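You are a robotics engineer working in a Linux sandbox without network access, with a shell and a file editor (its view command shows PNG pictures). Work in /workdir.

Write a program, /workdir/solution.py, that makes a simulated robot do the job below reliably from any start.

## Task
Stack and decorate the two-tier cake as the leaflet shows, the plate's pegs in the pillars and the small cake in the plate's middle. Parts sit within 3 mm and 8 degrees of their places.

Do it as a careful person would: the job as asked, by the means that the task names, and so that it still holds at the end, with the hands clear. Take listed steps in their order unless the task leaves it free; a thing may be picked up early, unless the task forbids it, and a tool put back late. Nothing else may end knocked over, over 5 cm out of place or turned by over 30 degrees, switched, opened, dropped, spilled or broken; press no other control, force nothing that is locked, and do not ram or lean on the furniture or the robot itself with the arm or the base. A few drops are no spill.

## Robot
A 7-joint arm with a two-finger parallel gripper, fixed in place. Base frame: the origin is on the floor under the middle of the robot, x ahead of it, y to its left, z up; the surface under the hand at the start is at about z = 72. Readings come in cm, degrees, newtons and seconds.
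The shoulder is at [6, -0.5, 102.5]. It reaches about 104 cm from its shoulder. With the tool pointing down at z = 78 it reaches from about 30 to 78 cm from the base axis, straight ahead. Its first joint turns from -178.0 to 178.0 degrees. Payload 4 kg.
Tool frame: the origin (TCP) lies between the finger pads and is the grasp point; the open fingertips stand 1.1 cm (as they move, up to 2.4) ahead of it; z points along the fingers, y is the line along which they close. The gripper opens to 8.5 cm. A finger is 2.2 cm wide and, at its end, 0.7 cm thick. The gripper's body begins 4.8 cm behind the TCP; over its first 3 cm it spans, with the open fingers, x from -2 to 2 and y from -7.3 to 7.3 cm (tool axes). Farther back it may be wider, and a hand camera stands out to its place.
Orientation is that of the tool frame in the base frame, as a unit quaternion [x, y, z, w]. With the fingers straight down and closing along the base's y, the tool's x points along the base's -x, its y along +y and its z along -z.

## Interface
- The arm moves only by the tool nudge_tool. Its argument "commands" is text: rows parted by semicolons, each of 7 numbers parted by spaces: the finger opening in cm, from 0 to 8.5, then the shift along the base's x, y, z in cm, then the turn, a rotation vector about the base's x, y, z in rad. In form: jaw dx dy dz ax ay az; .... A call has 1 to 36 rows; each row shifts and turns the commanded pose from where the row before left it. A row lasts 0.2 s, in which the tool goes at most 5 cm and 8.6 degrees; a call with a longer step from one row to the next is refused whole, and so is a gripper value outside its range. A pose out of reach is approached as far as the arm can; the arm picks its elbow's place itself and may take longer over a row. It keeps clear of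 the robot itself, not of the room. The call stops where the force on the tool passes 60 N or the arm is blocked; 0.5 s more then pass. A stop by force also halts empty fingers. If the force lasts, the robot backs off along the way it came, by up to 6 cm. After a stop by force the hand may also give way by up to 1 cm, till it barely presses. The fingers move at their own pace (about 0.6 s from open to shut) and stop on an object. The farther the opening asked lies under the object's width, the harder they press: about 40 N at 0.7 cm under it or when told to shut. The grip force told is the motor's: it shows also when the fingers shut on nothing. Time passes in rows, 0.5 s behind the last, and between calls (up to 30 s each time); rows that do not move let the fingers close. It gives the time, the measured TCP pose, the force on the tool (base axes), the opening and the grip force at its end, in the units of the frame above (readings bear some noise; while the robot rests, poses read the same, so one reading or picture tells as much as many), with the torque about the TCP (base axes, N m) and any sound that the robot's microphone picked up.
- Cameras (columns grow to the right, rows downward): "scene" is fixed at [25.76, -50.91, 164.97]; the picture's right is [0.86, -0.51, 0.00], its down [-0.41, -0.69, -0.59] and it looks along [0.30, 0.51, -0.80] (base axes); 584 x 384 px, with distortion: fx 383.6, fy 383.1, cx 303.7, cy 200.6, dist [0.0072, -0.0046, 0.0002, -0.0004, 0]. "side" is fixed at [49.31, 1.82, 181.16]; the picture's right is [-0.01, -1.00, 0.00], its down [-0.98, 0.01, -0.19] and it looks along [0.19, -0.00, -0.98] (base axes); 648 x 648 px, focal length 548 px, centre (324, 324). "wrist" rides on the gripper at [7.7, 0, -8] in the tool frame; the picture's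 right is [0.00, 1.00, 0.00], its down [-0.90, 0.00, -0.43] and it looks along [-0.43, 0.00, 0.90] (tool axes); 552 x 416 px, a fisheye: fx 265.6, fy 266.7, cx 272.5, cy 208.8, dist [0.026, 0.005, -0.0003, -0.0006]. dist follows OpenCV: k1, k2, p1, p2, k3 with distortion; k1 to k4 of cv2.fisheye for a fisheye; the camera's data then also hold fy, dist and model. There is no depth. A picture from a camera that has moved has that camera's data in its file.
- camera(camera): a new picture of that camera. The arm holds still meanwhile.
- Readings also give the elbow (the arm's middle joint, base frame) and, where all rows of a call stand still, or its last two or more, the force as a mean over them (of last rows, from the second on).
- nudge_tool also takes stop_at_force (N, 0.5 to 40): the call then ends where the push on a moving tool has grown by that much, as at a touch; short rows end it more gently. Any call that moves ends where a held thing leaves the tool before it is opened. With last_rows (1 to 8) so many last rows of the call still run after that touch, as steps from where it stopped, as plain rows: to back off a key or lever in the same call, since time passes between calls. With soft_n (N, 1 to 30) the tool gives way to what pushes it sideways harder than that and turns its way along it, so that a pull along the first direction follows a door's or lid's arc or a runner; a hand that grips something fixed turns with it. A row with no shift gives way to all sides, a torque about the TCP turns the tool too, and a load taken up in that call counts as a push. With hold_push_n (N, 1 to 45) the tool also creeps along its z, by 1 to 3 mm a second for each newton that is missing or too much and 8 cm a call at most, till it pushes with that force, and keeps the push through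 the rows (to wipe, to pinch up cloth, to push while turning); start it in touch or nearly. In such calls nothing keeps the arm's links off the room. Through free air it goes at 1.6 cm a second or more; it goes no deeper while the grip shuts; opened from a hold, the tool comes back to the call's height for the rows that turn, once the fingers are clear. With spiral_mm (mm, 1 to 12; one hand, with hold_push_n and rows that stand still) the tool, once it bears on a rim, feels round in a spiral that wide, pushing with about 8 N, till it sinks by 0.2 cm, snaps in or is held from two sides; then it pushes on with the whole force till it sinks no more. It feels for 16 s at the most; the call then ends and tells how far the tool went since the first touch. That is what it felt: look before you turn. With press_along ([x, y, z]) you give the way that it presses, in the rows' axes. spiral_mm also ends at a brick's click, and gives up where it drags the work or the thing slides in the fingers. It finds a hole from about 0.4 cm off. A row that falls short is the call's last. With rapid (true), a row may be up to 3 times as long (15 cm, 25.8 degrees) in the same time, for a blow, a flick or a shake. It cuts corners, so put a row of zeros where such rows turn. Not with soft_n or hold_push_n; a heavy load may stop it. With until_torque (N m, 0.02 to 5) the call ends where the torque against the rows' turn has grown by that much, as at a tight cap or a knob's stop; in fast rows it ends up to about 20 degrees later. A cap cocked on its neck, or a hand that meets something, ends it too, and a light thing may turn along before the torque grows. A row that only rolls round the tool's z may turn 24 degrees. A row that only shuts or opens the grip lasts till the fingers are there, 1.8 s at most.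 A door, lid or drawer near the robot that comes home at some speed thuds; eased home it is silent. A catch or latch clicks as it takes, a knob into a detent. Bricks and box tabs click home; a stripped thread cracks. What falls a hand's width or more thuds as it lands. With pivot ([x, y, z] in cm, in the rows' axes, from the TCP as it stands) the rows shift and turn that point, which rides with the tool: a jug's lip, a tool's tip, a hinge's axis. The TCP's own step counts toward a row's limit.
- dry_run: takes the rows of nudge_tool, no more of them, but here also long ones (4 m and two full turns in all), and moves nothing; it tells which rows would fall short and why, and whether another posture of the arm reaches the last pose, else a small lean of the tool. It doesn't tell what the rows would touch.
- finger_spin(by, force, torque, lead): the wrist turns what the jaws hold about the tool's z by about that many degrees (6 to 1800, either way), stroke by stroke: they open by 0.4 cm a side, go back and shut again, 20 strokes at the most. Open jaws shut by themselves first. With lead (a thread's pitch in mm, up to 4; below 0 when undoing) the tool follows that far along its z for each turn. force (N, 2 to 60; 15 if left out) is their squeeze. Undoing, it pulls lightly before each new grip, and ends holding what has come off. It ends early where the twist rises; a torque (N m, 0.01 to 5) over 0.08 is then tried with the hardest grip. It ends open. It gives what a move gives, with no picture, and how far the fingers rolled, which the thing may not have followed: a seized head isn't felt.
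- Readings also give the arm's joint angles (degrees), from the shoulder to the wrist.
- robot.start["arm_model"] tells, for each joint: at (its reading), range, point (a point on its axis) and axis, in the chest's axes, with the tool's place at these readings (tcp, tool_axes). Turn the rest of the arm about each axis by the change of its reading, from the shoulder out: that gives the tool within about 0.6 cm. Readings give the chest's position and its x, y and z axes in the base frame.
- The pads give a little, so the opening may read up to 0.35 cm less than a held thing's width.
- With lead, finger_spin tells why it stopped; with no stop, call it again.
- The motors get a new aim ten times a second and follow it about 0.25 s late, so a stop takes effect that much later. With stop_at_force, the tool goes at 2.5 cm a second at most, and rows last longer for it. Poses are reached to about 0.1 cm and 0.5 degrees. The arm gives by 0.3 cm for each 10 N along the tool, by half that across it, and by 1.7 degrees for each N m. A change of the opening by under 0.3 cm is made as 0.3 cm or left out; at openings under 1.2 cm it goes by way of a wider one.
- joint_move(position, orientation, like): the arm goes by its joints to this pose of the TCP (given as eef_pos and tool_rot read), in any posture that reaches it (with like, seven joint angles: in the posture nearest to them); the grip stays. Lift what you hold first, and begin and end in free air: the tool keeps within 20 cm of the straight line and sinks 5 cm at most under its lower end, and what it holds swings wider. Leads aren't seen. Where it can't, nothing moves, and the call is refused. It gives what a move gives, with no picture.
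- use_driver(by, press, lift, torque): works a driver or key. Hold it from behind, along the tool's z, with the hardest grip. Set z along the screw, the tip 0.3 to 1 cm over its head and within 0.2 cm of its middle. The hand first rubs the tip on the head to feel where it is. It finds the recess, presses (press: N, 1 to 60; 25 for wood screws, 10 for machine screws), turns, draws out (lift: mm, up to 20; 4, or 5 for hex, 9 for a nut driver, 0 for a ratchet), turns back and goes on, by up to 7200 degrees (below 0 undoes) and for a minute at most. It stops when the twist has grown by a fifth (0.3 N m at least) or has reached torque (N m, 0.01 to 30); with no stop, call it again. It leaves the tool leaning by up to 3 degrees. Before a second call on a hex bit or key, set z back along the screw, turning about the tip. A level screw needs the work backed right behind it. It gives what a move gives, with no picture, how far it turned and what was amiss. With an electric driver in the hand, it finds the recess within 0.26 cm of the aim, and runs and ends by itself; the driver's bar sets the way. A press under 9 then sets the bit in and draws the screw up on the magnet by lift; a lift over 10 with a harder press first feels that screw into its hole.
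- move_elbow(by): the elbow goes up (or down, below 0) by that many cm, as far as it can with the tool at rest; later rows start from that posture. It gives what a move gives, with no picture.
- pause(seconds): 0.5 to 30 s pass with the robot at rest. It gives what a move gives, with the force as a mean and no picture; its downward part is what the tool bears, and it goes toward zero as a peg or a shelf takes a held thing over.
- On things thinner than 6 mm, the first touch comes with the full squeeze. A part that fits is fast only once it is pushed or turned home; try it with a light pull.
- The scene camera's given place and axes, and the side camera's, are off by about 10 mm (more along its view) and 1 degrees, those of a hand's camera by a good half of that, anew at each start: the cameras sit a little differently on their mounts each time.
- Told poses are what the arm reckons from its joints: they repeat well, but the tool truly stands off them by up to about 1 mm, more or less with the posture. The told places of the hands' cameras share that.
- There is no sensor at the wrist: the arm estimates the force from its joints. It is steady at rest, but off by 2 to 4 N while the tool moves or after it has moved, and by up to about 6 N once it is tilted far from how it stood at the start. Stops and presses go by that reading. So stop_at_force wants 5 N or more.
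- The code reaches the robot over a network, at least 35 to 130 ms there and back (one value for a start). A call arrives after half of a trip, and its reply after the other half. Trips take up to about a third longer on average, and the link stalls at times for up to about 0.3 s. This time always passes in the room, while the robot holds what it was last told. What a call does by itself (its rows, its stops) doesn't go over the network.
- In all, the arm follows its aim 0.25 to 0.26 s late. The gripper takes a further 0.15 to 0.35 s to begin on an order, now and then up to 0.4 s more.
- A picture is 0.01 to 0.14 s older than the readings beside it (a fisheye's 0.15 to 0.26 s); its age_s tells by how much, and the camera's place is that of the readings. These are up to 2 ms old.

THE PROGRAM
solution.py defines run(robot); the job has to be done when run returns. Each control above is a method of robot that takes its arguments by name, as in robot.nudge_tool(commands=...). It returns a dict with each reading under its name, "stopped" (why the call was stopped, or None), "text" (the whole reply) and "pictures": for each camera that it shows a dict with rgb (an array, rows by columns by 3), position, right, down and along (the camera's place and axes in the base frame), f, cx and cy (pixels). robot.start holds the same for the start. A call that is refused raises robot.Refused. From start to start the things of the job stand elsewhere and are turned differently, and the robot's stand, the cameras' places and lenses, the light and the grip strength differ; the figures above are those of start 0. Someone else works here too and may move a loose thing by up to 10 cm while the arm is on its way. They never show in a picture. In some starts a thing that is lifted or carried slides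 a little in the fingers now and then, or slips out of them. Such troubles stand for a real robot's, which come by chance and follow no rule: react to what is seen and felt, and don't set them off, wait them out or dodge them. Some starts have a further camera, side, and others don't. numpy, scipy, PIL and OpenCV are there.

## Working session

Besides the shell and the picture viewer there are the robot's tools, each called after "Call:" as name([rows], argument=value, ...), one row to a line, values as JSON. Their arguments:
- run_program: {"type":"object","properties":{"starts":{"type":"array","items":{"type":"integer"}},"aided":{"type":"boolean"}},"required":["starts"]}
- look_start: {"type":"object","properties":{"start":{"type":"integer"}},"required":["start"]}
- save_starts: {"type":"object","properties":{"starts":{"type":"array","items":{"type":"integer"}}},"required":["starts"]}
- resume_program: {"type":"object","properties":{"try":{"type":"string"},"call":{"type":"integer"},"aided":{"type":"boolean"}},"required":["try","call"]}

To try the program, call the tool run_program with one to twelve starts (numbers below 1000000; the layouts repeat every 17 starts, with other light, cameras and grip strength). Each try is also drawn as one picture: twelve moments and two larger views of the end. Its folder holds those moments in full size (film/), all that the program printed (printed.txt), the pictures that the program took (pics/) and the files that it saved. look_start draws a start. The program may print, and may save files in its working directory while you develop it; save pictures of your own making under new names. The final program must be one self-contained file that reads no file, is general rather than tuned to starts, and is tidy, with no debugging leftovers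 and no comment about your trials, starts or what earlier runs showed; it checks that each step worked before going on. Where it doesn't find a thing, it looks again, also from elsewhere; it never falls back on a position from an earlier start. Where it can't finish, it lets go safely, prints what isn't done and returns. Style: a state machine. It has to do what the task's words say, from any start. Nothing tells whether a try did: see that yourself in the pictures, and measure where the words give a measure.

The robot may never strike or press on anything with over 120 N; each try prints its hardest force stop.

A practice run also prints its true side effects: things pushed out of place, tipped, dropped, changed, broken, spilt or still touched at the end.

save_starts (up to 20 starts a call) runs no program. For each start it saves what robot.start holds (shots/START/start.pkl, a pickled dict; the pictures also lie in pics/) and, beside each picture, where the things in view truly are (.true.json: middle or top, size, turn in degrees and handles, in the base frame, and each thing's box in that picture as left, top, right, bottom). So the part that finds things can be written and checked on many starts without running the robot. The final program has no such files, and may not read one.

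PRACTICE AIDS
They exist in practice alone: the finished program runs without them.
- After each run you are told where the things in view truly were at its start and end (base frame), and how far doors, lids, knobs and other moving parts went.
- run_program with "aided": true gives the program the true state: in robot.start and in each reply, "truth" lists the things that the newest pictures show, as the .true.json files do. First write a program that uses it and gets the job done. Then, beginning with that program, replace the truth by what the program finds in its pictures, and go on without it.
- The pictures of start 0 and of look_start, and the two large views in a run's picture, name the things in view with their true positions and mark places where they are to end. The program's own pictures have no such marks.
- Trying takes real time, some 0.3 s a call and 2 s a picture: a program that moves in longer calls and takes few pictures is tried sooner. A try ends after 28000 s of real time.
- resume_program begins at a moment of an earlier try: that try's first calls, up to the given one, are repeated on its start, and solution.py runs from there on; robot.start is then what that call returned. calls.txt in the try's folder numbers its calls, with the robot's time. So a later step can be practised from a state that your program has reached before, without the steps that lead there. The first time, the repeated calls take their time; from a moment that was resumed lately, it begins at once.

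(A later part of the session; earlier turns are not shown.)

View /workdir/v/m.png

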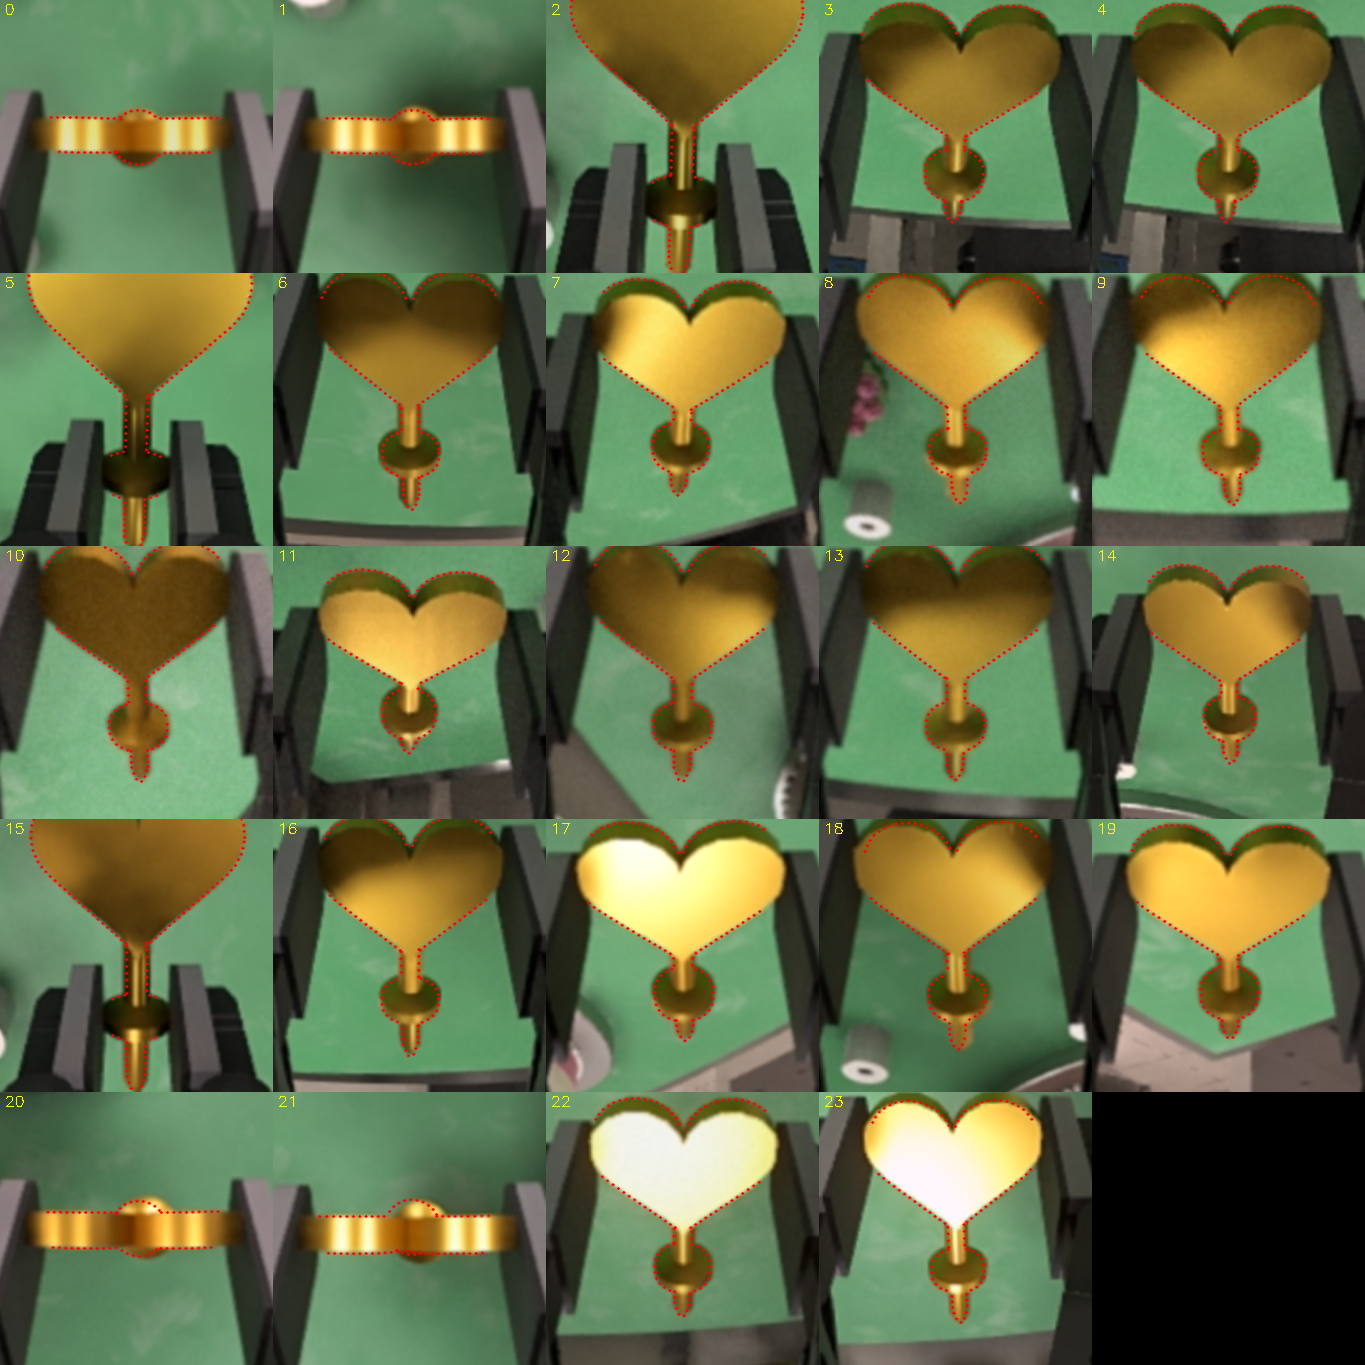

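```bash
cd /workdir && wc -l src/*.py && cat src/10_geometry.py src/20_arm.py
```

```text
   140 src/10_geometry.py
   344 src/20_arm.py
   116 src/30_camera.py
   124 src/40_parts.py
   123 src/50_sight.py
   175 src/55_search.py
    62 src/58_calibration.py
   314 src/60_scene.py
    46 src/65_handler.py
   233 src/70_pincher.py
   159 src/74_plate.py
   205 src/78_fork.py
   142 src/90_job.py
  2183 total
"""Stack and decorate the two-tier cake with one arm and its wrist camera.

The job is a state machine (class Job). Lengths are in cm, in the robot's base frame
unless a frame is named. A part's own frame has its origin in the middle of its foot
and its z along its upright axis.
"""
import itertools
import math
from dataclasses import dataclass, field, replace

import cv2
import numpy as np
from scipy.optimize import least_squares
from scipy.spatial.transform import Rotation


class Setback(Exception):
    """A step did not work out; the state machine looks again and retries it."""


# ---------------------------------------------------------------------- geometry

EX, EY, UP = np.eye(3)


def norm(v):
    return np.linalg.norm(v, axis=-1)


def unit(v):
    v = np.asarray(v, float)
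    return v / np.maximum(norm(v), 1e-12)[..., None]


def level(v):
    """The horizontal part of a vector."""
    return np.asarray(v, float) * [1, 1, 0]


def heading(azimuth, dip=0.0):
    """The direction at an azimuth, dipping below the horizontal (degrees)."""
    a, d = math.radians(azimuth), math.radians(dip)
    return np.array([math.cos(a) * math.cos(d), math.sin(a) * math.cos(d), -math.sin(d)])


def azimuth_of(v):
    return math.degrees(math.atan2(v[1], v[0]))


def wrap(angle, period=360.0):
    return (angle + period / 2) % period - period / 2


def angle_between(a, b):
    return math.degrees(math.acos(np.clip(unit(a) @ unit(b), -1, 1)))


def spin(axis, degrees):
    return Rotation.from_rotvec(unit(axis) * math.radians(degrees)).as_matrix()


def axes(z, x):
    """The rotation with this z axis whose x axis comes nearest to x."""
    z = unit(z)
    x = unit(x - z * np.dot(x, z))
    return np.column_stack([x, np.cross(z, x), z])


def circle(radius, z=0.0, count=48):
    a = np.arange(count) * 2 * np.pi / count
    return np.column_stack([radius * np.cos(a), radius * np.sin(a), np.full(count, float(z))])


def cheapest(costs, count):
    """The indices of the lowest finite costs, in order."""
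    return [int(index) for index in np.argsort(costs)[:count] if np.isfinite(costs[index])]


class Pose:
    """A rigid frame; calling it maps points from that frame to its parent."""

    def __init__(self, p=(0, 0, 0), R=np.eye(3)):
        self.p, self.R = np.array(p, float), np.array(R, float)
        self.x, self.y, self.z = self.R.T

    def __call__(self, points):
        return np.asarray(points, float) @ self.R.T + self.p

    def __mul__(self, other):
        return Pose(self(other.p), self.R @ other.R)

    def inverse(self):
        return Pose(-self.p @ self.R, self.R.T)

    def moved(self, shift):
        return Pose(self.p + shift, self.R)

    def turned(self, rotation, about):
        return Pose(rotation @ (self.p - about) + about, rotation @ self.R)

    def turn_to(self, other):
        """The rotation vector that takes this frame's axes to the other's."""
        return Rotation.from_matrix(other.R @ self.R.T).as_rotvec()

    def towards(self, other, share):
        turn = Rotation.from_rotvec(share * self.turn_to(other)).as_matrix()
        return Pose(self.p + share * (other.p - self.p), turn @ self.R)


def upright(p, yaw=0.0):
    return Pose(p, spin(UP, yaw))


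# A solid is a function that gives the distance of points from its surface.

def box(pose, low, high):
    middle, half = np.add(high, low) / 2, np.subtract(high, low) / 2
    local = pose.inverse()

    def distance(points):
        d = np.abs(local(points) - middle) - half
        return norm(np.maximum(d, 0)) + np.minimum(d.max(-1), 0)
    return distance


def cylinder(pose, radius, low, high):
    local = pose.inverse()

    def distance(points):
        q = local(points)
        side = np.hypot(q[..., 0], q[..., 1]) - radius
        end = np.abs(q[..., 2] - (low + high) / 2) - (high - low) / 2
        return np.hypot(np.maximum(side, 0), np.maximum(end, 0)) + np.minimum(np.maximum(side, end), 0)
    return distance


def clearance(solids, centres, radii):
    """The least distance between the solids and each set of balls."""
    return np.min([(solid(centres) - radii).min(-1) for solid in solids], axis=0)


# ---------------------------------------------------------------------- the arm

JAW_OPEN = 8.5
PAD_HALF_WIDTH = 1.1
PAD_THICKNESS = 0.75
CAMERA_SEAT = np.array([7.7, 0.0, -8.0])


def fingertip(gap):
    """How far the fingertips stand ahead of the TCP at an opening."""
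    return math.sqrt(5.75 ** 2 - (gap / 2 - 0.57) ** 2) - 3.3


def finger_balls(gap):
    """Balls (x, y, z, radius; tool frame) that fill both fingers."""
    tip, y = fingertip(gap), gap / 2
    balls = [(x, y + out, tip, 0.0) for x in (-1.1, 1.1) for out in (0, PAD_THICKNESS)]
    balls += [(x, y + 0.38, tip - back, 0.38) for x in (-0.75, 0, 0.75) for back in (0.38, 1.1, 1.9, 2.7, 3.4)]
    elbow = 5.2 + 0.15 * gap
    for x in (-0.7, 0.7):
        balls += [(x, y + 1.0, tip - 3.0, 0.6), (x, y + 1.6, tip - 4.2, 0.8), (x, y + 2.4, tip - 5.1, 0.7),
                  (x, (y + 2.4 + elbow) / 2, (tip - 11.9) / 2, 0.8), (x, elbow, -6.8, 0.8), (x, 4.6, -8.4, 0.9),
                  (1.8 * x, y + 0.9, tip - 4.6, 0.6), (1.8 * x, y / 2 + 1.1, (tip - 10.6) / 2, 0.6)]
    balls = np.array(balls)
    return np.vstack([balls, balls * [1, -1, 1, 1]])


def hand_balls(gap):
    """Balls that fill the fingers, the palm, the camera and the wrist."""
    palm = [(0, y, -6.8, 2.0) for y in (-2, 0, 2)] + [(0, 0, z, 4.0) for z in (-11.5, -14)]
    camera = [(7.7, y, -9, 2.2) for y in (-1, 1)] + [(5, 0, -11, 2.0)]
    wrist = [(0, 0, z, 4.8) for z in np.arange(-18, -32, -3.25)]
    return np.vstack([finger_balls(gap), palm, camera, wrist])


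def hand_clearance(solids, poses, balls):
    """For each tool pose, the clearance of balls that ride with the tool."""
    p, R = np.array([pose.p for pose in poses]), np.array([pose.R for pose in poses])
    return clearance(solids, balls[:, :3] @ R.transpose(0, 2, 1) + p[:, None], balls[:, 3])


def level_way(start, goal, rise=0.0, long_way=False, count=11):
    """Poses up from one pose, across and down to another, on which a level x axis stays level."""
    turn = wrap(azimuth_of(goal.x) - azimuth_of(start.x))
    turn -= long_way * math.copysign(360, turn)
    first, last = (pose.moved((max(start.p[2], goal.p[2]) + rise - pose.p[2]) * UP) for pose in (start, goal))
    unturned = last.turned(spin(UP, -turn), last.p)
    across = [first.towards(unturned, share) for share in np.linspace(0, 1, count)]
    across = [pose.turned(spin(UP, share * turn), pose.p) for pose, share in zip(across, np.linspace(0, 1, count))]
    return [start, start.towards(first, 0.5), *across, last.towards(goal, 0.5), goal]


class Kinematics:
    """Forward and inverse kinematics of the shoulder-elbow-wrist arm (radians)."""

    def __init__(self, start):
        model, chest = start['arm_model'], np.array(start['chest position'], float)
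        self.zero, self.limits = np.radians(model['at']), np.radians(model['range'])
        self.points, self.axes = np.array(model['point']) + chest, unit(model['axis'])
        self.tool = Pose(np.array(model['tcp']) + chest, Rotation.from_quat(start['tool_rot']).as_matrix())
        self.shoulder = np.append(self.points[0, :2], self.points[1, 2])
        self.lengths = norm(np.diff([*self.points[1::2], self.tool.p], axis=0))

    def forward(self, q):
        """Tool positions and rotations, joint points and joint axes for rows of joint angles."""
        R, t = np.tile(np.eye(3), (len(q), 1, 1)), np.zeros((len(q), 3))
        points, joint_axes = [], []
        for point, axis, angle in zip(self.points, self.axes, (q - self.zero).T):
            points.append(R @ point + t)
            joint_axes.append(R @ axis)
            R = R @ Rotation.from_rotvec(angle[:, None] * axis).as_matrix()
            t = points[-1] - R @ point
        return R @ self.tool.p + t, R @ self.tool.R, np.stack(points, 1), np.stack(joint_axes, 1)

    def pose(self, q):
        p, R = self.forward(q[None])[:2]
        return Pose(p[0], R[0])

    def postures(self, poses):
        """Rough joint angles [pose, variant] for some elbow swivels and both wrist flips, and their strain."""
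        p, R = np.array([pose.p for pose in poses]), np.array([pose.R for pose in poses])
        upper, fore, hand = self.lengths
        reach = p - hand * R[:, :, 2] - self.shoulder
        span, along = norm(reach), unit(reach)
        rise = unit(UP - along * along[:, 2:])
        lead = (span ** 2 + upper ** 2 - fore ** 2) / (2 * span)
        bulge = np.sqrt(np.maximum(upper ** 2 - lead ** 2, 0))
        angles, strains = [], []
        for swivel in np.radians([0, -20, 20, -40, 40]):
            elbow = along * lead[:, None] + bulge[:, None] * (math.cos(swivel) * rise
                                                              + math.sin(swivel) * np.cross(along, rise))
            q1 = np.arctan2(elbow[:, 1], elbow[:, 0])
            q2 = np.arccos(np.clip(elbow[:, 2] / upper, -1, 1))
            link = Rotation.from_euler('ZY', np.column_stack([q1, q2]))
            forearm = link.inv().apply(unit(reach - elbow))
            q3, q4 = np.arctan2(forearm[:, 1], forearm[:, 0]), np.arccos(np.clip(forearm[:, 2], -1, 1))
            link = link * Rotation.from_euler('ZY', np.column_stack([q3, q4]))
            W = link.inv().as_matrix() @ (R * [-1, -1, 1])
            for flip in (1, -1):
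                q5 = np.arctan2(flip * W[:, 1, 2], flip * W[:, 0, 2])
                q6 = flip * np.arccos(np.clip(W[:, 2, 2], -1, 1))
                q7 = np.arctan2(flip * W[:, 2, 1], -flip * W[:, 2, 0])
                q = np.column_stack([q1, q2, -q3, q4, -q5, q6, -q7])
                room = np.degrees(np.minimum(q - self.limits[:, 0], self.limits[:, 1] - q))
                room[:, 5] = np.minimum(room[:, 5], np.degrees(np.abs(q6)) - 8)
                strain = (np.maximum(1 - room / [30, 30, 30, 20, 50, 15, 40], 0) ** 2).sum(1)
                strain += 1.5 * swivel ** 2 + 0.1 * q5 ** 2 + 0.02 * q7 ** 2
                angles.append(q)
                strains.append(np.where((room.min(1) > 2) & (span < upper + fore - 0.2), strain, np.inf))
        return np.stack(angles, 1), np.stack(strains, 1)

    def exact(self, q, pose):
        """The joint angles next to q that put the tool at the pose."""
        for _ in range(8):
            p, R, points, joint_axes = (value[0] for value in self.forward(q[None]))
            error = np.append(pose.p - p, 30 * Pose(p, R).turn_to(pose))
            jacobian = np.vstack([np.cross(joint_axes, p - points).T, 30 * joint_axes.T])
            q = q + jacobian.T @ np.linalg.solve(jacobian @ jacobian.T + 3 * np.eye(6), error)
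        return q

    def body(self, q, balls):
        """Centres and radii of the balls on the tool and along the forearm, for rows of joint angles."""
        p, R, points, _ = self.forward(q)
        share = np.linspace(0, 1, 7)[:, None]
        forearm = points[:, 3, None] * (1 - share) + points[:, 5, None] * share
        centres = np.concatenate([balls[:, :3] @ R.transpose(0, 2, 1) + p[:, None], forearm], 1)
        return centres, np.append(balls[:, 3], np.full(len(share), 5.5))


class Arm:
    """Moves the tool and keeps the latest readings."""

    def __init__(self, robot):
        self.robot = robot
        self.kinematics = Kinematics(robot.start)
        self.jaw = JAW_OPEN
        self.load = np.zeros((0, 4))
        self._read(robot.start)
        self.aim = self.pose
        self.way_out = None     # the pose in free air from which the work at hand began

    def _read(self, reply):
        self.pose = Pose(reply['eef_pos'], Rotation.from_quat(reply['tool_rot']).as_matrix())
        self.q = np.radians(reply['joint angles'])
        self.gap, self.squeeze = reply['finger_gap'], reply['gripper_force']
        self.force = np.array(reply['contact_force'], float)
        self.stopped = reply['stopped']

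    def balls(self):
        return np.vstack([hand_balls(self.gap), self.load])

    def rows(self, rows, **options):
        """Run rows of (opening, shift, turn) in one call."""
        text = '; '.join(' '.join(f'{value:.4f}' for value in (jaw, *shift, *turn)) for jaw, shift, turn in rows)
        self._read(self.robot.nudge_tool(commands=text, **options))
        for self.jaw, shift, turn in rows:
            self.aim = Pose(self.aim.p + shift, Rotation.from_rotvec(turn).as_matrix() @ self.aim.R)
        if self.stopped or not self.is_at(self.aim, 0.6, 3):
            self.aim = self.pose

    def is_at(self, pose, within, degrees):
        return norm(pose.p - self.pose.p) < within and np.degrees(norm(self.pose.turn_to(pose))) < degrees

    def set_jaw(self, opening):
        self.rows([(min(max(opening, 0.0), JAW_OPEN), np.zeros(3), np.zeros(3))])

    def pinch(self, width, press):
        """Shut the fingers on a rigid part, press cm under its width; True if they have met it."""
        for deeper in (0, 0.3):
            self.set_jaw(width - press - deeper)
            self.rest()
            if self.squeeze > 4:
                break
        return self.squeeze > 4 and width - 0.6 < self.gap < width + 0.7

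    def grips(self):
        return self.squeeze > 4 and self.gap > 0.25

    def rest(self):
        """Stand still until the arm has settled."""
        self._read(self.robot.pause(seconds=0.5))

    def _stride(self, goal, speed, **options):
        shift, turn = goal.p - self.aim.p, self.aim.turn_to(goal)
        count = max(1, math.ceil(max(norm(shift) / (0.2 * speed), np.degrees(norm(turn)) / min(8, 0.8 * speed))))
        self.rows([(self.jaw, shift / count, turn / count)] * min(count, 36), **options)
        return count <= 36

    def line(self, goal, speed=20.0):
        """Move straight to a pose at a speed in cm/s."""
        for _ in range(6):
            if self.is_at(goal, 0.02, 0.1):
                return
            if self._stride(goal, speed) and self.is_at(goal, 0.3 if self.stopped else 0.6, 3):
                return
            if self.stopped and 'held thing' not in self.stopped:
                break
        raise Setback(f'the tool did not get to its goal ({self.stopped or "out of reach"})')

    def withdraw(self):
        """Go back to free air from the work at hand."""
        way_out, self.way_out = self.way_out, None
        if way_out:
            self.line(way_out, 4)

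    def feel(self, goal, speed, force):
        """Move slowly to a pose; True if something was touched on the way."""
        for _ in range(6):
            if self._stride(goal, speed, stop_at_force=force) or self.stopped:
                break
        return bool(self.stopped)

    def creep(self, goals, point, speed, force):
        """Feel through some poses, steering a point (tool frame) by its readings; gives how far short it ends."""
        for goal in goals:
            if self.feel(self.aim.moved(goal(point) - self.pose(point)), speed, force):
                break
        return norm(goals[-1](point) - self.pose(point))

    def lower(self, goal, point, heights, speed=0.35, force=6.0):
        """Creep down through some heights over a pose."""
        return self.creep([goal.moved(height * UP) for height in heights], point, speed, force)

    def strain(self, tracks, solids, onward=False):
        """For each track (poses to pass on straight moves) the strain of the easiest posture, and how it begins.

        With onward, the tracks begin where the arm stands, in the posture that it has.
        """
        q, strain = self.kinematics.postures([pose for track in tracks for pose in track])
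        able = np.isfinite(strain)
        if able.any():
            clear = clearance(solids, *self.kinematics.body(q[able], np.zeros((0, 4))))
            strain[able] += np.where(clear > 0.5, np.maximum(1 - clear / 5, 0), np.inf)
        q = q.reshape(len(tracks), -1, *q.shape[1:])
        strain = strain.reshape(q.shape[:3]).max(1)
        strain[np.abs(np.diff(q, axis=1)).max((1, 3), initial=0) > 1.2] = np.inf
        change = norm(q[:, 0] - self.q)
        strain += np.where(change < 2.2, 0, np.inf) if onward else 0.03 * change
        best, index = strain.argmin(1), np.arange(len(tracks))
        return strain[index, best], q[index, 0, best]

    def rate(self, tracks, solids, balls, least, ample, onward=False):
        """The cost of each track: its strain, plus more the less room the balls on the tool have."""
        clear = hand_clearance(solids, [pose for track in tracks for pose in track], balls).reshape(len(tracks), -1).min(1)
        costs = np.where(clear > least, 2 * np.maximum((ample - clear) / (ample - least), 0) ** 2, np.inf)
        free = np.flatnonzero(np.isfinite(costs))
        if len(free):
            costs[free] += self.strain([tracks[index] for index in free], solids, onward)[0]
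        return costs

    def travel_to_best(self, tracks, costs, solids):
        """Go to the beginning of the cheapest track that can be got to; gives its index."""
        for _ in range(2):
            for index in cheapest(costs, 6):
                way = self._way(tracks[index], solids)
                if way:
                    self.way_out = None
                    for start, end in zip(way, way[1:]):
                        self._swing(start, end, tracks[index][0] if end is way[-1] else self.kinematics.pose(end))
                    self.line(tracks[index][0])
                    self.way_out = tracks[index][0]
                    return index
            self._climb(solids)
        raise Setback('there is no clear way to a pose')

    def _climb(self, solids):
        """Make the straight move that gains the most room without coming nearer to anything."""
        shifts = [up * UP - back * self.pose.z - pull * unit(level(self.pose.p))
                  for up, back, pull in itertools.product((0, 5, 10), (0, 6), (0, 6))]
        tracks = [[self.pose.moved(share * shift) for share in (0, 0.15, 0.3, 0.6, 1)] for shift in shifts]
        room = np.array([hand_clearance(solids, track, self.balls()) for track in tracks])
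        costs = np.where(room.min(1) > min(room[0, 0] - 0.1, 2), -np.minimum(room[:, -1], 10), np.inf)
        for index in cheapest(costs + self.strain(tracks, solids, True)[0], 1):
            self.way_out = None
            self.line(tracks[index][-1], 8)

    def glide_to_best(self, tracks, costs, solids, speed=10.0):
        """Like travel_to_best, but on straight moves that keep the tool's x axis level; None if there is no way."""
        for index in cheapest(costs, 12):
            rises = np.repeat((0, 5, 11, 18), 2)
            ways = [level_way(self.pose, tracks[index][0], rise, number % 2) for number, rise in enumerate(rises)]
            effort = self.rate(ways, solids, self.balls(), 1.2, 2.5, True) + rises / 10 + np.tile((0, 1), 4)
            effort += self.strain([way + tracks[index] for way in ways], solids, True)[0]
            for best in cheapest(effort, 1):
                self.way_out = None
                for pose in ways[best][1:]:
                    self.line(pose, speed)
                self.way_out = tracks[index][0]
                return index
        return None

    def travel(self, track, solids):
        self.travel_to_best([track], [0.0], solids)

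    def _way(self, track, solids):
        """The postures to pass, by the joints, on the lowest clear way to a track; None if there is none."""
        goal = track[0]
        strain, rough = self.strain([track], solids)
        if not np.isfinite(strain[0]):
            return None
        last = self.kinematics.exact(rough[0], goal)
        if self._is_clear([self.q, last], solids):
            return [self.q, last]
        for rise, pull in sorted(itertools.product((4, 8, 13, 19, 26), (0, 8, 16)), key=sum):
            height = max(self.pose.p[2], goal.p[2]) + rise
            over = [self.kinematics.exact(q, pose.moved(UP * (height - pose.p[2]) - pull * unit(level(pose.p))))
                    for q, pose in ((self.q, self.pose), (last, goal))]
            if self._is_clear([self.q, *over, last], solids):
                return [self.q, *over, last]
        return None

    def _is_clear(self, way, solids):
        q = np.vstack([np.linspace(a, b, 2 + int(np.abs(b - a).max() / 0.04)) for a, b in zip(way, way[1:])])
        limits = self.kinematics.limits
        if (np.array(way[1:]) < limits[:, 0]).any() or (np.array(way[1:]) > limits[:, 1]).any():
            return False
        centres, radii = self.kinematics.body(q, self.balls())
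        clear = clearance(solids, centres, radii)
        wanted = np.minimum(2.5, np.minimum(*(clear[end] - 0.3 + 0.3 * norm(centres - centres[end]).max(1)
                                              for end in (0, -1))))
        return bool((clear >= wanted).all())

    def _swing(self, start, end, pose, depth=0):
        """Go by the joints from one posture to the next, in halves where the robot would take a detour."""
        track = self.kinematics.forward(np.linspace(start, end, 9))[0]
        direct = (norm(track - np.linspace(track[0], track[-1], 9)).max() < 14
                  and track[:, 2].min() > min(track[0, 2], track[-1, 2]) - 3)
        if direct:
            try:
                self._read(self.robot.joint_move(position=pose.p.tolist(), like=np.degrees(end).tolist(),
                                                 orientation=Rotation.from_matrix(pose.R).as_quat().tolist()))
                self.aim = self.pose
            except self.robot.Refused:
                direct = False
        if not direct:
            if depth >= 3:
                raise Setback('the arm refuses a move')
            middle = (start + end) / 2
            self._swing(start, middle, self.kinematics.pose(middle), depth + 1)
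            self._swing(middle, end, pose, depth + 1)
        elif not self.is_at(pose, 2.0, 6):
            raise Setback(f'the arm stopped on its way ({self.stopped})')
```

```bash
cd /workdir && cat src/30_camera.py src/40_parts.py src/50_sight.py
```

```text
# ---------------------------------------------------------------------- the camera

BOARD_COLOUR = np.array([92, 140, 98], np.float32)


class View:
    """One picture of the wrist camera."""

    def __init__(self, picture, tool, gap, camera):
        self.rgb = camera.balanced(cv2.GaussianBlur(picture['rgb'].astype(np.float32), (0, 0), 0.5))
        self.told = Pose(picture['position'], np.column_stack([picture[k] for k in ('right', 'down', 'along')]))
        self.focal = np.array([picture['f'], picture['fy']])
        self.centre = np.array([picture['cx'], picture['cy']])
        self.distortion = np.array(picture['dist'], float)
        self.tool, self.gap, self.camera = tool, gap, camera
        self._open, self._shadings = None, {}

    @property
    def pose(self):
        return self.told * self.camera.correction

    def _stretch(self, angle):
        return 1 + angle ** 2 * np.polyval(self.distortion[::-1], angle ** 2)

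    def project(self, points):
        pose = self.pose
        q = (np.asarray(points, float) - pose.p) @ pose.R
        radius = np.hypot(q[..., 0], q[..., 1]) + 1e-9
        angle = np.minimum(np.arctan2(radius, q[..., 2]), 1.8)
        return q[..., :2] * (angle * self._stretch(angle) / radius)[..., None] * self.focal + self.centre

    def rays(self, pixels):
        m = (np.asarray(pixels, float) - self.centre) / self.focal
        angle = radius = norm(m) + 1e-9
        for _ in range(6):
            angle = radius / self._stretch(angle)
        return np.concatenate([m * (np.sin(angle) / radius)[..., None], np.cos(angle)[..., None]], -1) @ self.pose.R.T

    def on_level(self, pixels, height):
        """Where the rays through pixels meet a horizontal plane."""
        rays, eye = self.rays(pixels), self.pose.p
        return eye + rays * ((height - eye[2]) / np.minimum(rays[..., 2], -1e-3))[..., None]

    @property
    def open(self):
        """1 where the picture shows the room, 0 on the fingers and outside the lens's circle."""
        if self._open is None or self._open[0] is not self.camera.correction:
            rows, columns = np.indices(self.rgb.shape[:2])
            mask = (np.hypot(columns - self.centre[0], rows - self.centre[1]) < 1.08 * self.focal[0]).astype(np.float32)
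            balls = finger_balls(self.gap)
            centres = self.tool(balls[:, :3])
            radii = self.focal[0] * (balls[:, 3] + self.camera.doubt) / norm(centres - self.pose.p)
            for pixel, radius in zip(self.project(centres), radii):
                cv2.circle(mask, tuple(int(value) for value in pixel), int(radius), 0, -1)
            self._open = self.camera.correction, mask
        return self._open[1]

    def shading(self, colour):
        """How well each pixel matches a colour, from 0 to 1."""
        if colour not in self._shadings:
            self._shadings[colour] = colour(*cv2.split(self.rgb)).astype(np.float32)
        return self._shadings[colour]

    def sample(self, image, points):
        return sample(image, self.project(points))

    def shows(self, points):
        return self.sample(self.open, points) > 0.99


def sample(image, pixels):
    """The image's values at any array of pixel positions."""
    flat = np.asarray(pixels, np.float32).reshape(-1, 2)
    padded = np.resize(flat, (len(flat) // 1024 + 1, 1024, 2))
    values = cv2.remap(image, padded, None, cv2.INTER_LINEAR).reshape(-1, *image.shape[2:])
    return values[:len(flat)].reshape(np.shape(pixels)[:-1] + image.shape[2:])


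def grid(pose, half_x, half_y, step):
    """Points of a pose's xy plane, in rows and columns."""
    x, y = (step * np.arange(-round(half / step), round(half / step) + 1) for half in (half_x, half_y))
    return pose.p + x[:, None, None] * pose.x + y[None, :, None] * pose.y


class Camera:
    """Takes wrist pictures and knows how far the camera sits off its told place."""

    def __init__(self, arm):
        self.arm = arm
        self.correction = Pose()
        self.doubt = 0.8
        self.gain = np.ones(3, np.float32)

    def balanced(self, rgb):
        """The picture scaled so that the green board has its standard colour."""
        board = rgb[(rgb[..., 1] > 1.15 * rgb[..., 0]) & (rgb[..., 1] > 1.1 * rgb[..., 2]) & (rgb[..., 1] > 70)]
        if len(board) > 8000:
            self.gain = BOARD_COLOUR / np.median(board, axis=0)
        return rgb * self.gain

    def look(self):
        self.arm.rest()
        picture = self.arm.robot.camera(camera='wrist')['pictures']['wrist']
        return View(picture, self.arm.pose, self.arm.gap, self)


def viewpoint(target, distance, azimuth, lean, sight=10.0):
    """The tool pose that shows a target from a distance, the camera on the tool's side at that azimuth.

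    The tool leans by so many degrees towards the camera's side; the target lies sight degrees
    off the tool's z, seen from the camera.
    """
    R = axes(heading(azimuth, 90 - lean), heading(azimuth, -lean))
    seen = CAMERA_SEAT + distance * np.array([-math.sin(math.radians(sight)), 0, math.cos(math.radians(sight))])
    return Pose(target - R @ seen, R)

# ---------------------------------------------------------------------- the parts

TABLE_TOP = 72.0
BOARD_TOP = 73.0
BOARD_HALF = np.array([17.0, 36.0])
HOLDER_PLACES = np.array([(-0.65, -15, 0), (10.35, -14.5, 0), (10.87, 13.5, 0),
                          (9.37, 19.5, 0), (10.87, 25.5, 0), (9.37, 31.5, 0)])
LARGE_HEIGHT = 7.72
HOLES = np.array([(0, 0, 0), (1, 1, 0), (-1, 1, 0), (-1, -1, 0), (1, -1, 0)]) * 3.4
SPIGOT = 2.0
PEG = 1.0

# Weights of red, green and blue that make a colour's edges stand out against the board.
WHITE = np.array([0.5, -0.68, 0.5], np.float32)
RED = np.array([1, -1, 0], np.float32)
GOLD = np.array([0.8, -0.28, -0.35], np.float32)


def ramp(value, low, high):
    return np.clip((value - low) / (high - low), 0, 1)


def is_green(r, g, b):
    return ramp((g - np.maximum(r, b)) / (g + 20), 0.06, 0.16)


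def is_pale(r, g, b):
    return (1 - is_green(r, g, b)) * ramp(np.minimum(np.minimum(r, g), b), 90, 130)


def is_red(r, g, b):
    return ramp((r - g) / (r + g + 30), 0.22, 0.34) * ramp(b - g, -25, -10)


def is_pink(r, g, b):
    return ramp((r - g) / (r + g + 30), 0.02, 0.12) * ramp(b - g, -15, 0)


def is_gold(r, g, b):
    glare = 0.8 * ramp(np.minimum(r, g), 150, 180) * (1 - is_green(r, g, b))
    return np.maximum(ramp((np.minimum(r, g) - b) / (r + 30), 0.1, 0.25), glare)


def lathe(*profile, count=24):
    """The corners of a round convex piece with these (radius, z) steps."""
    return np.vstack([circle(radius, z, count) for radius, z in profile])


def heart_half(side):
    rim = np.vstack([circle(1.03, count=24)[:, :2] + (1.05, 6.29), [(0, 3.85)]])
    return np.array([(side * x, y, z) for x, z in rim for y in (-0.32, 0.32)])


@dataclass(eq=False)
class Kind:
    """What is known beforehand about a sort of part."""
    name: str
    pieces: list                 # convex pieces that make its silhouette
    drums: list                  # (radius, low, high) of the cylinders that bound it
    rests: tuple = ()            # (tilt, height of its middle, height of its widest level) on a flat top
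    period: float = 0.0          # degrees after which its upright look repeats; 0 if it is round
    holders: tuple = ()          # the holders that it may stand in
    colour: object = is_pale
    tint: np.ndarray = field(default_factory=WHITE.copy)

    @property
    def height(self):
        return max(high for _, _, high in self.drums)

    @property
    def size(self):
        return max(self.height, 2 * max(radius for radius, _, _ in self.drums))

    def middle(self, pose):
        return pose([0, 0, self.height / 2])

    def resting(self, middle, yaw, tilt):
        R = spin(UP, yaw) @ spin(EX, tilt)
        return Pose(middle - R[:, 2] * self.height / 2, R)

    def solids(self, pose):
        if self is HEART:
            return [cylinder(pose, *drum) for drum in self.drums[:2]] + [box(pose, (-2.1, -0.3, 4.6), (2.1, 0.3, 7.3))]
        return [cylinder(pose, *drum) for drum in self.drums]

    def balls(self, pose):
        """Balls that roughly fill the part."""
        balls = []
        for radius, low, high in self.drums:
            size = min(radius, (high - low) / 2)
            for z in np.linspace(low + size, high - size, math.ceil((high - low) / size / 2 + 0.2)):
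                balls += [(*point, size) for point in pose(circle(radius - size, z, 1 if radius - size < 0.2 else 16))]
        return np.array(balls)


HOLDER = Kind('holder', [lathe((1.15, 0), (1.15, 2.25))], [(1.15, 0, 2.25)])
LARGE = Kind('large cake',
             [lathe((10.5, 0), (10.5, 0.6), count=72), lathe((8.5, 0.6), (8.5, 7.2), (8.0, 7.72), count=72)],
             [(10.5, 0, 0.7), (9.0, 0, 2.2), (8.55, 0, LARGE_HEIGHT)], [(0, LARGE_HEIGHT / 2, 7.4)])
SMALL = Kind('small cake',
             [lathe((5.26, 0), (5.26, 0.42), count=48), lathe((4.77, 0), (4.77, 4.89), (4.44, 5.31), count=48)],
             [(5.3, 0, 0.9), (4.8, 0, 5.3)], [(0, 2.65, 5.0)])
PLATE = Kind('separator plate',
             [lathe((6.7, 1.0), (6.79, 1.25), (6.79, 1.51), count=72)]
             + [lathe((0.17, 0), (0.4, 0.45), (0.4, 1.0), count=12) + place for place in HOLES[1:]],
             [(6.8, 1.0, 1.5)], [(0, 0.75, 1.5)])
DISC = replace(PLATE, pieces=PLATE.pieces[:1])
PILLAR = Kind('pillar',
              [lathe((0.3, 0), (0.5, 0.35), (0.5, 2)), lathe((1.15, 2), (1.15, 2.5), (0.88, 2.8)),
               lathe((0.86, 2), (0.86, 8)), lathe((1.15, 6.86), (1.15, 8))],
              [(0.5, 0, 2), (1.15, 2, 2.6), (0.9, 2, 8), (1.15, 6.8, 8)], [(90.5, 1.15, 1.15)], holders=(2, 3, 4, 5))
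ROSE = Kind('rose',
            [np.vstack([circle(2.09, 3.83, 5), lathe((1.27, 2.3), (1.6, 3.0), (1.43, 4.23), (0.97, 4.71))]),
             lathe((0.1, 0), (0.26, 0.5), (0.26, 1.9), count=12)],
            [(0.3, 0, 2), (1.85, 2, 4.1), (1.3, 4, 4.7)], [(0, 2.35, 3.7), (60, 1.3, 1.9)], 72,
            colour=is_red, tint=RED)
WREATH = Kind('wreath', [lathe((0.54, 0.8), (0.59, 1.03), count=12) + place for place in circle(2.21, count=10)],
              [(2.8, 0, 1.2)], [(0, 0.6, 1.0)], 36, colour=is_pink, tint=RED)
HEART = Kind('heart',
             [lathe((0.1, 0), (0.22, 0.5), (0.22, 4.2), count=12), lathe((0.74, 1.98), (0.74, 2.32)),
              heart_half(1), heart_half(-1)],
             [(0.25, 0, 4.8), (0.8, 2, 2.35), (2.1, 5.2, 7.3)], [(96, 0.75, 0.7)], 180, holders=(1,),
             colour=is_gold, tint=GOLD)

# ---------------------------------------------------------------------- measuring in pictures

def outline(view, pieces, pose, spacing=3.0):
    """Points (part frame) along a part's silhouette in a view, and the outward normals there."""
    hulls, points, normals, owners = [], [], [], []
    for number, piece in enumerate(pieces):
        pixels = view.project(pose(piece))
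        order = cv2.convexHull(pixels.astype(np.float32), returnPoints=False)[:, 0]
        corners, hull = piece[order], pixels[order]
        sides = np.roll(hull, -1, 0) - hull
        outward = unit(sides[:, ::-1] * [1, -1])
        ends = np.cumsum(norm(sides))
        along = np.arange(spacing / 2, ends[-1], spacing)
        side = np.searchsorted(ends, along)
        share = ((ends[side] - along) / norm(sides)[side])[:, None]
        points.append(corners[side] * share + np.roll(corners, -1, 0)[side] * (1 - share))
        normals.append(outward[side])
        owners.append(np.full(len(side), number))
        hulls.append((outward, (outward * hull).sum(1)))
    points, normals, owners = np.vstack(points), np.vstack(normals), np.concatenate(owners)
    beside = view.project(pose(points)) + 2 * normals
    free = view.shows(pose(points))
    for number, (outward, limits) in enumerate(hulls):
        free &= (owners == number) | ((beside @ outward.T - limits).max(1) > 0.5)
    return points[free], normals[free]


def edges(image, pixels, normals, reach):
    """How far along each normal the image falls off most clearly, and by how much it falls there."""
    offsets = np.arange(-reach - 2, reach + 2.1, 0.5)
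    across = normals[:, None, ::-1] * [1, -1]
    line = pixels[:, None] + offsets[:, None] * normals[:, None]
    profile = sum(sample(image, line + aside * across) for aside in (-1, 0, 1)) / 3
    fall, offsets = profile[:, :-6] - profile[:, 6:], offsets[3:-3]
    peaks = (fall[:, 1:-1] >= fall[:, :-2]) & (fall[:, 1:-1] >= fall[:, 2:])
    best = 1 + (peaks * fall[:, 1:-1] * np.exp(-0.5 * (offsets[1:-1] / reach) ** 2)).argmax(1)
    index = np.arange(len(pixels))
    before, at, after = (fall[index, best + step] for step in (-1, 0, 1))
    shift = np.clip(0.25 * (after - before) / np.maximum(2 * at - before - after, 1e-3), -0.25, 0.25)
    return offsets[best] + shift, at * peaks[index, best - 1]


def fit(kind, guess, views, leeway, frame=None, reaches=(8, 5, 3, 2.5)):
    """Move a guessed pose till the part's silhouette lies on the edges in the views.

    leeway: how far it may plausibly shift along and turn about the frame's axes (cm, degrees).
    Gives the pose and the share of the silhouette that edges confirm in each view.
    """
    frame = np.eye(3) if frame is None else frame
    middle = kind.middle(guess)

    def placed(change):
        shift, turn = frame @ (change * leeway)[:3], frame @ np.radians(change * leeway)[3:]
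        return guess.turned(Rotation.from_rotvec(turn).as_matrix(), middle).moved(shift)

    def misses(change):
        pose = placed(change)
        return np.concatenate([((view.project(pose(points)) - marks) * normals).sum(1)
                               for view, points, normals, marks, _ in found])

    change, images = np.zeros(6), [view.rgb @ kind.tint for view in views]
    for reach in reaches:
        found = []
        for view, image in zip(views, images):
            points, normals = outline(view, kind.pieces, placed(change))
            pixels = view.project(placed(change)(points))
            offsets, falls = edges(image, pixels, normals, reach)
            found.append((view, points, normals, pixels + offsets[:, None] * normals, np.clip(falls / 15 - 0.4, 0, 1)))
        clarity = np.concatenate([entry[-1] for entry in found])
        for _ in range(3):
            miss = misses(change)
            slopes = np.column_stack([(misses(change + 1e-3 * step) - miss) * 1e3 for step in np.eye(6)])
            weights = clarity / (1 + (miss / (0.3 * reach)) ** 2) / (0.5 * reach) ** 2
            change -= np.linalg.solve((slopes.T * weights) @ slopes + np.eye(6), (slopes.T * weights) @ miss + change)
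    confirmed = np.split((np.abs(misses(change)) < 1.5) & (clarity > 0.4), np.cumsum([len(entry[1]) for entry in found]))
    return placed(change), np.array([hits.mean() if len(hits) > 8 else 0.0 for hits in confirmed[:-1]])


def silhouette(view, kind, pose):
    mask = np.zeros(view.open.shape, np.uint8)
    for piece in kind.pieces:
        cv2.fillConvexPoly(mask, cv2.convexHull(view.project(pose(piece)).round().astype(np.int32)), 1)
    return mask


def drift(kind, hold, before, after, reach=14):
    """By how many pixels a held part has shifted between two views; infinite if it is not found again."""
    mask = cv2.dilate(silhouette(before, kind, before.tool * hold), np.ones((5, 5), np.uint8)) * before.open
    left, top, width, height = cv2.boundingRect(mask.astype(np.uint8))
    window = np.s_[top:top + height, left:left + width]
    old, new = (np.sqrt(norm(np.concatenate([cv2.Sobel(view.rgb, -1, *way) for way in ((1, 0), (0, 1))], -1)))
                for view in (before, after))
    around = np.pad(new, reach)[top:top + height + 2 * reach, left:left + width + 2 * reach]
    score = np.nan_to_num(cv2.matchTemplate(around, old[window], cv2.TM_CCOEFF_NORMED, mask=mask[window]))
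    best = np.unravel_index(score.argmax(), score.shape)
    return norm(np.subtract(best, reach)) if score[best] > 0.33 else np.inf


def round_marks(marked, points, roundness):
    """The centres of the small round patches of a mask over a grid of level points."""
    step, centres = norm(points[1, 0] - points[0, 0]), []
    for contour in cv2.findContours(marked.astype(np.uint8), cv2.RETR_LIST, cv2.CHAIN_APPROX_NONE)[0]:
        moments = cv2.moments(contour)
        radius = step * math.sqrt(moments['m00'] / math.pi)
        if 0.25 < radius < 0.9 and step * cv2.minEnclosingCircle(contour)[1] < roundness * radius:
            centres.append(points[0, 0] + step * np.array([moments['m01'], moments['m10'], 0]) / moments['m00'])
    return np.reshape(centres, (-1, 3))


def dark_dots(view, middle, half):
    """The holes in a pale level surface around a point."""
    points = grid(Pose(middle), half, half, 0.04)
    shade = view.sample(view.rgb[..., 1], points)
    ground = cv2.morphologyEx(cv2.blur(shade, (5, 5)), cv2.MORPH_CLOSE, np.ones((55, 55), np.uint8))
    return round_marks((shade < 0.72 * ground) & (ground > 130), points, 1.3)


def pink_rings(view, middle, half):
    """The pink rims of holes in a level surface around a point."""
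    points = grid(Pose(middle), half, half, 0.04)
    red, green, _ = cv2.split(view.sample(view.rgb, points))
    return round_marks(red - green > 0.12 * (red + green + 30), points, 1.6)
```

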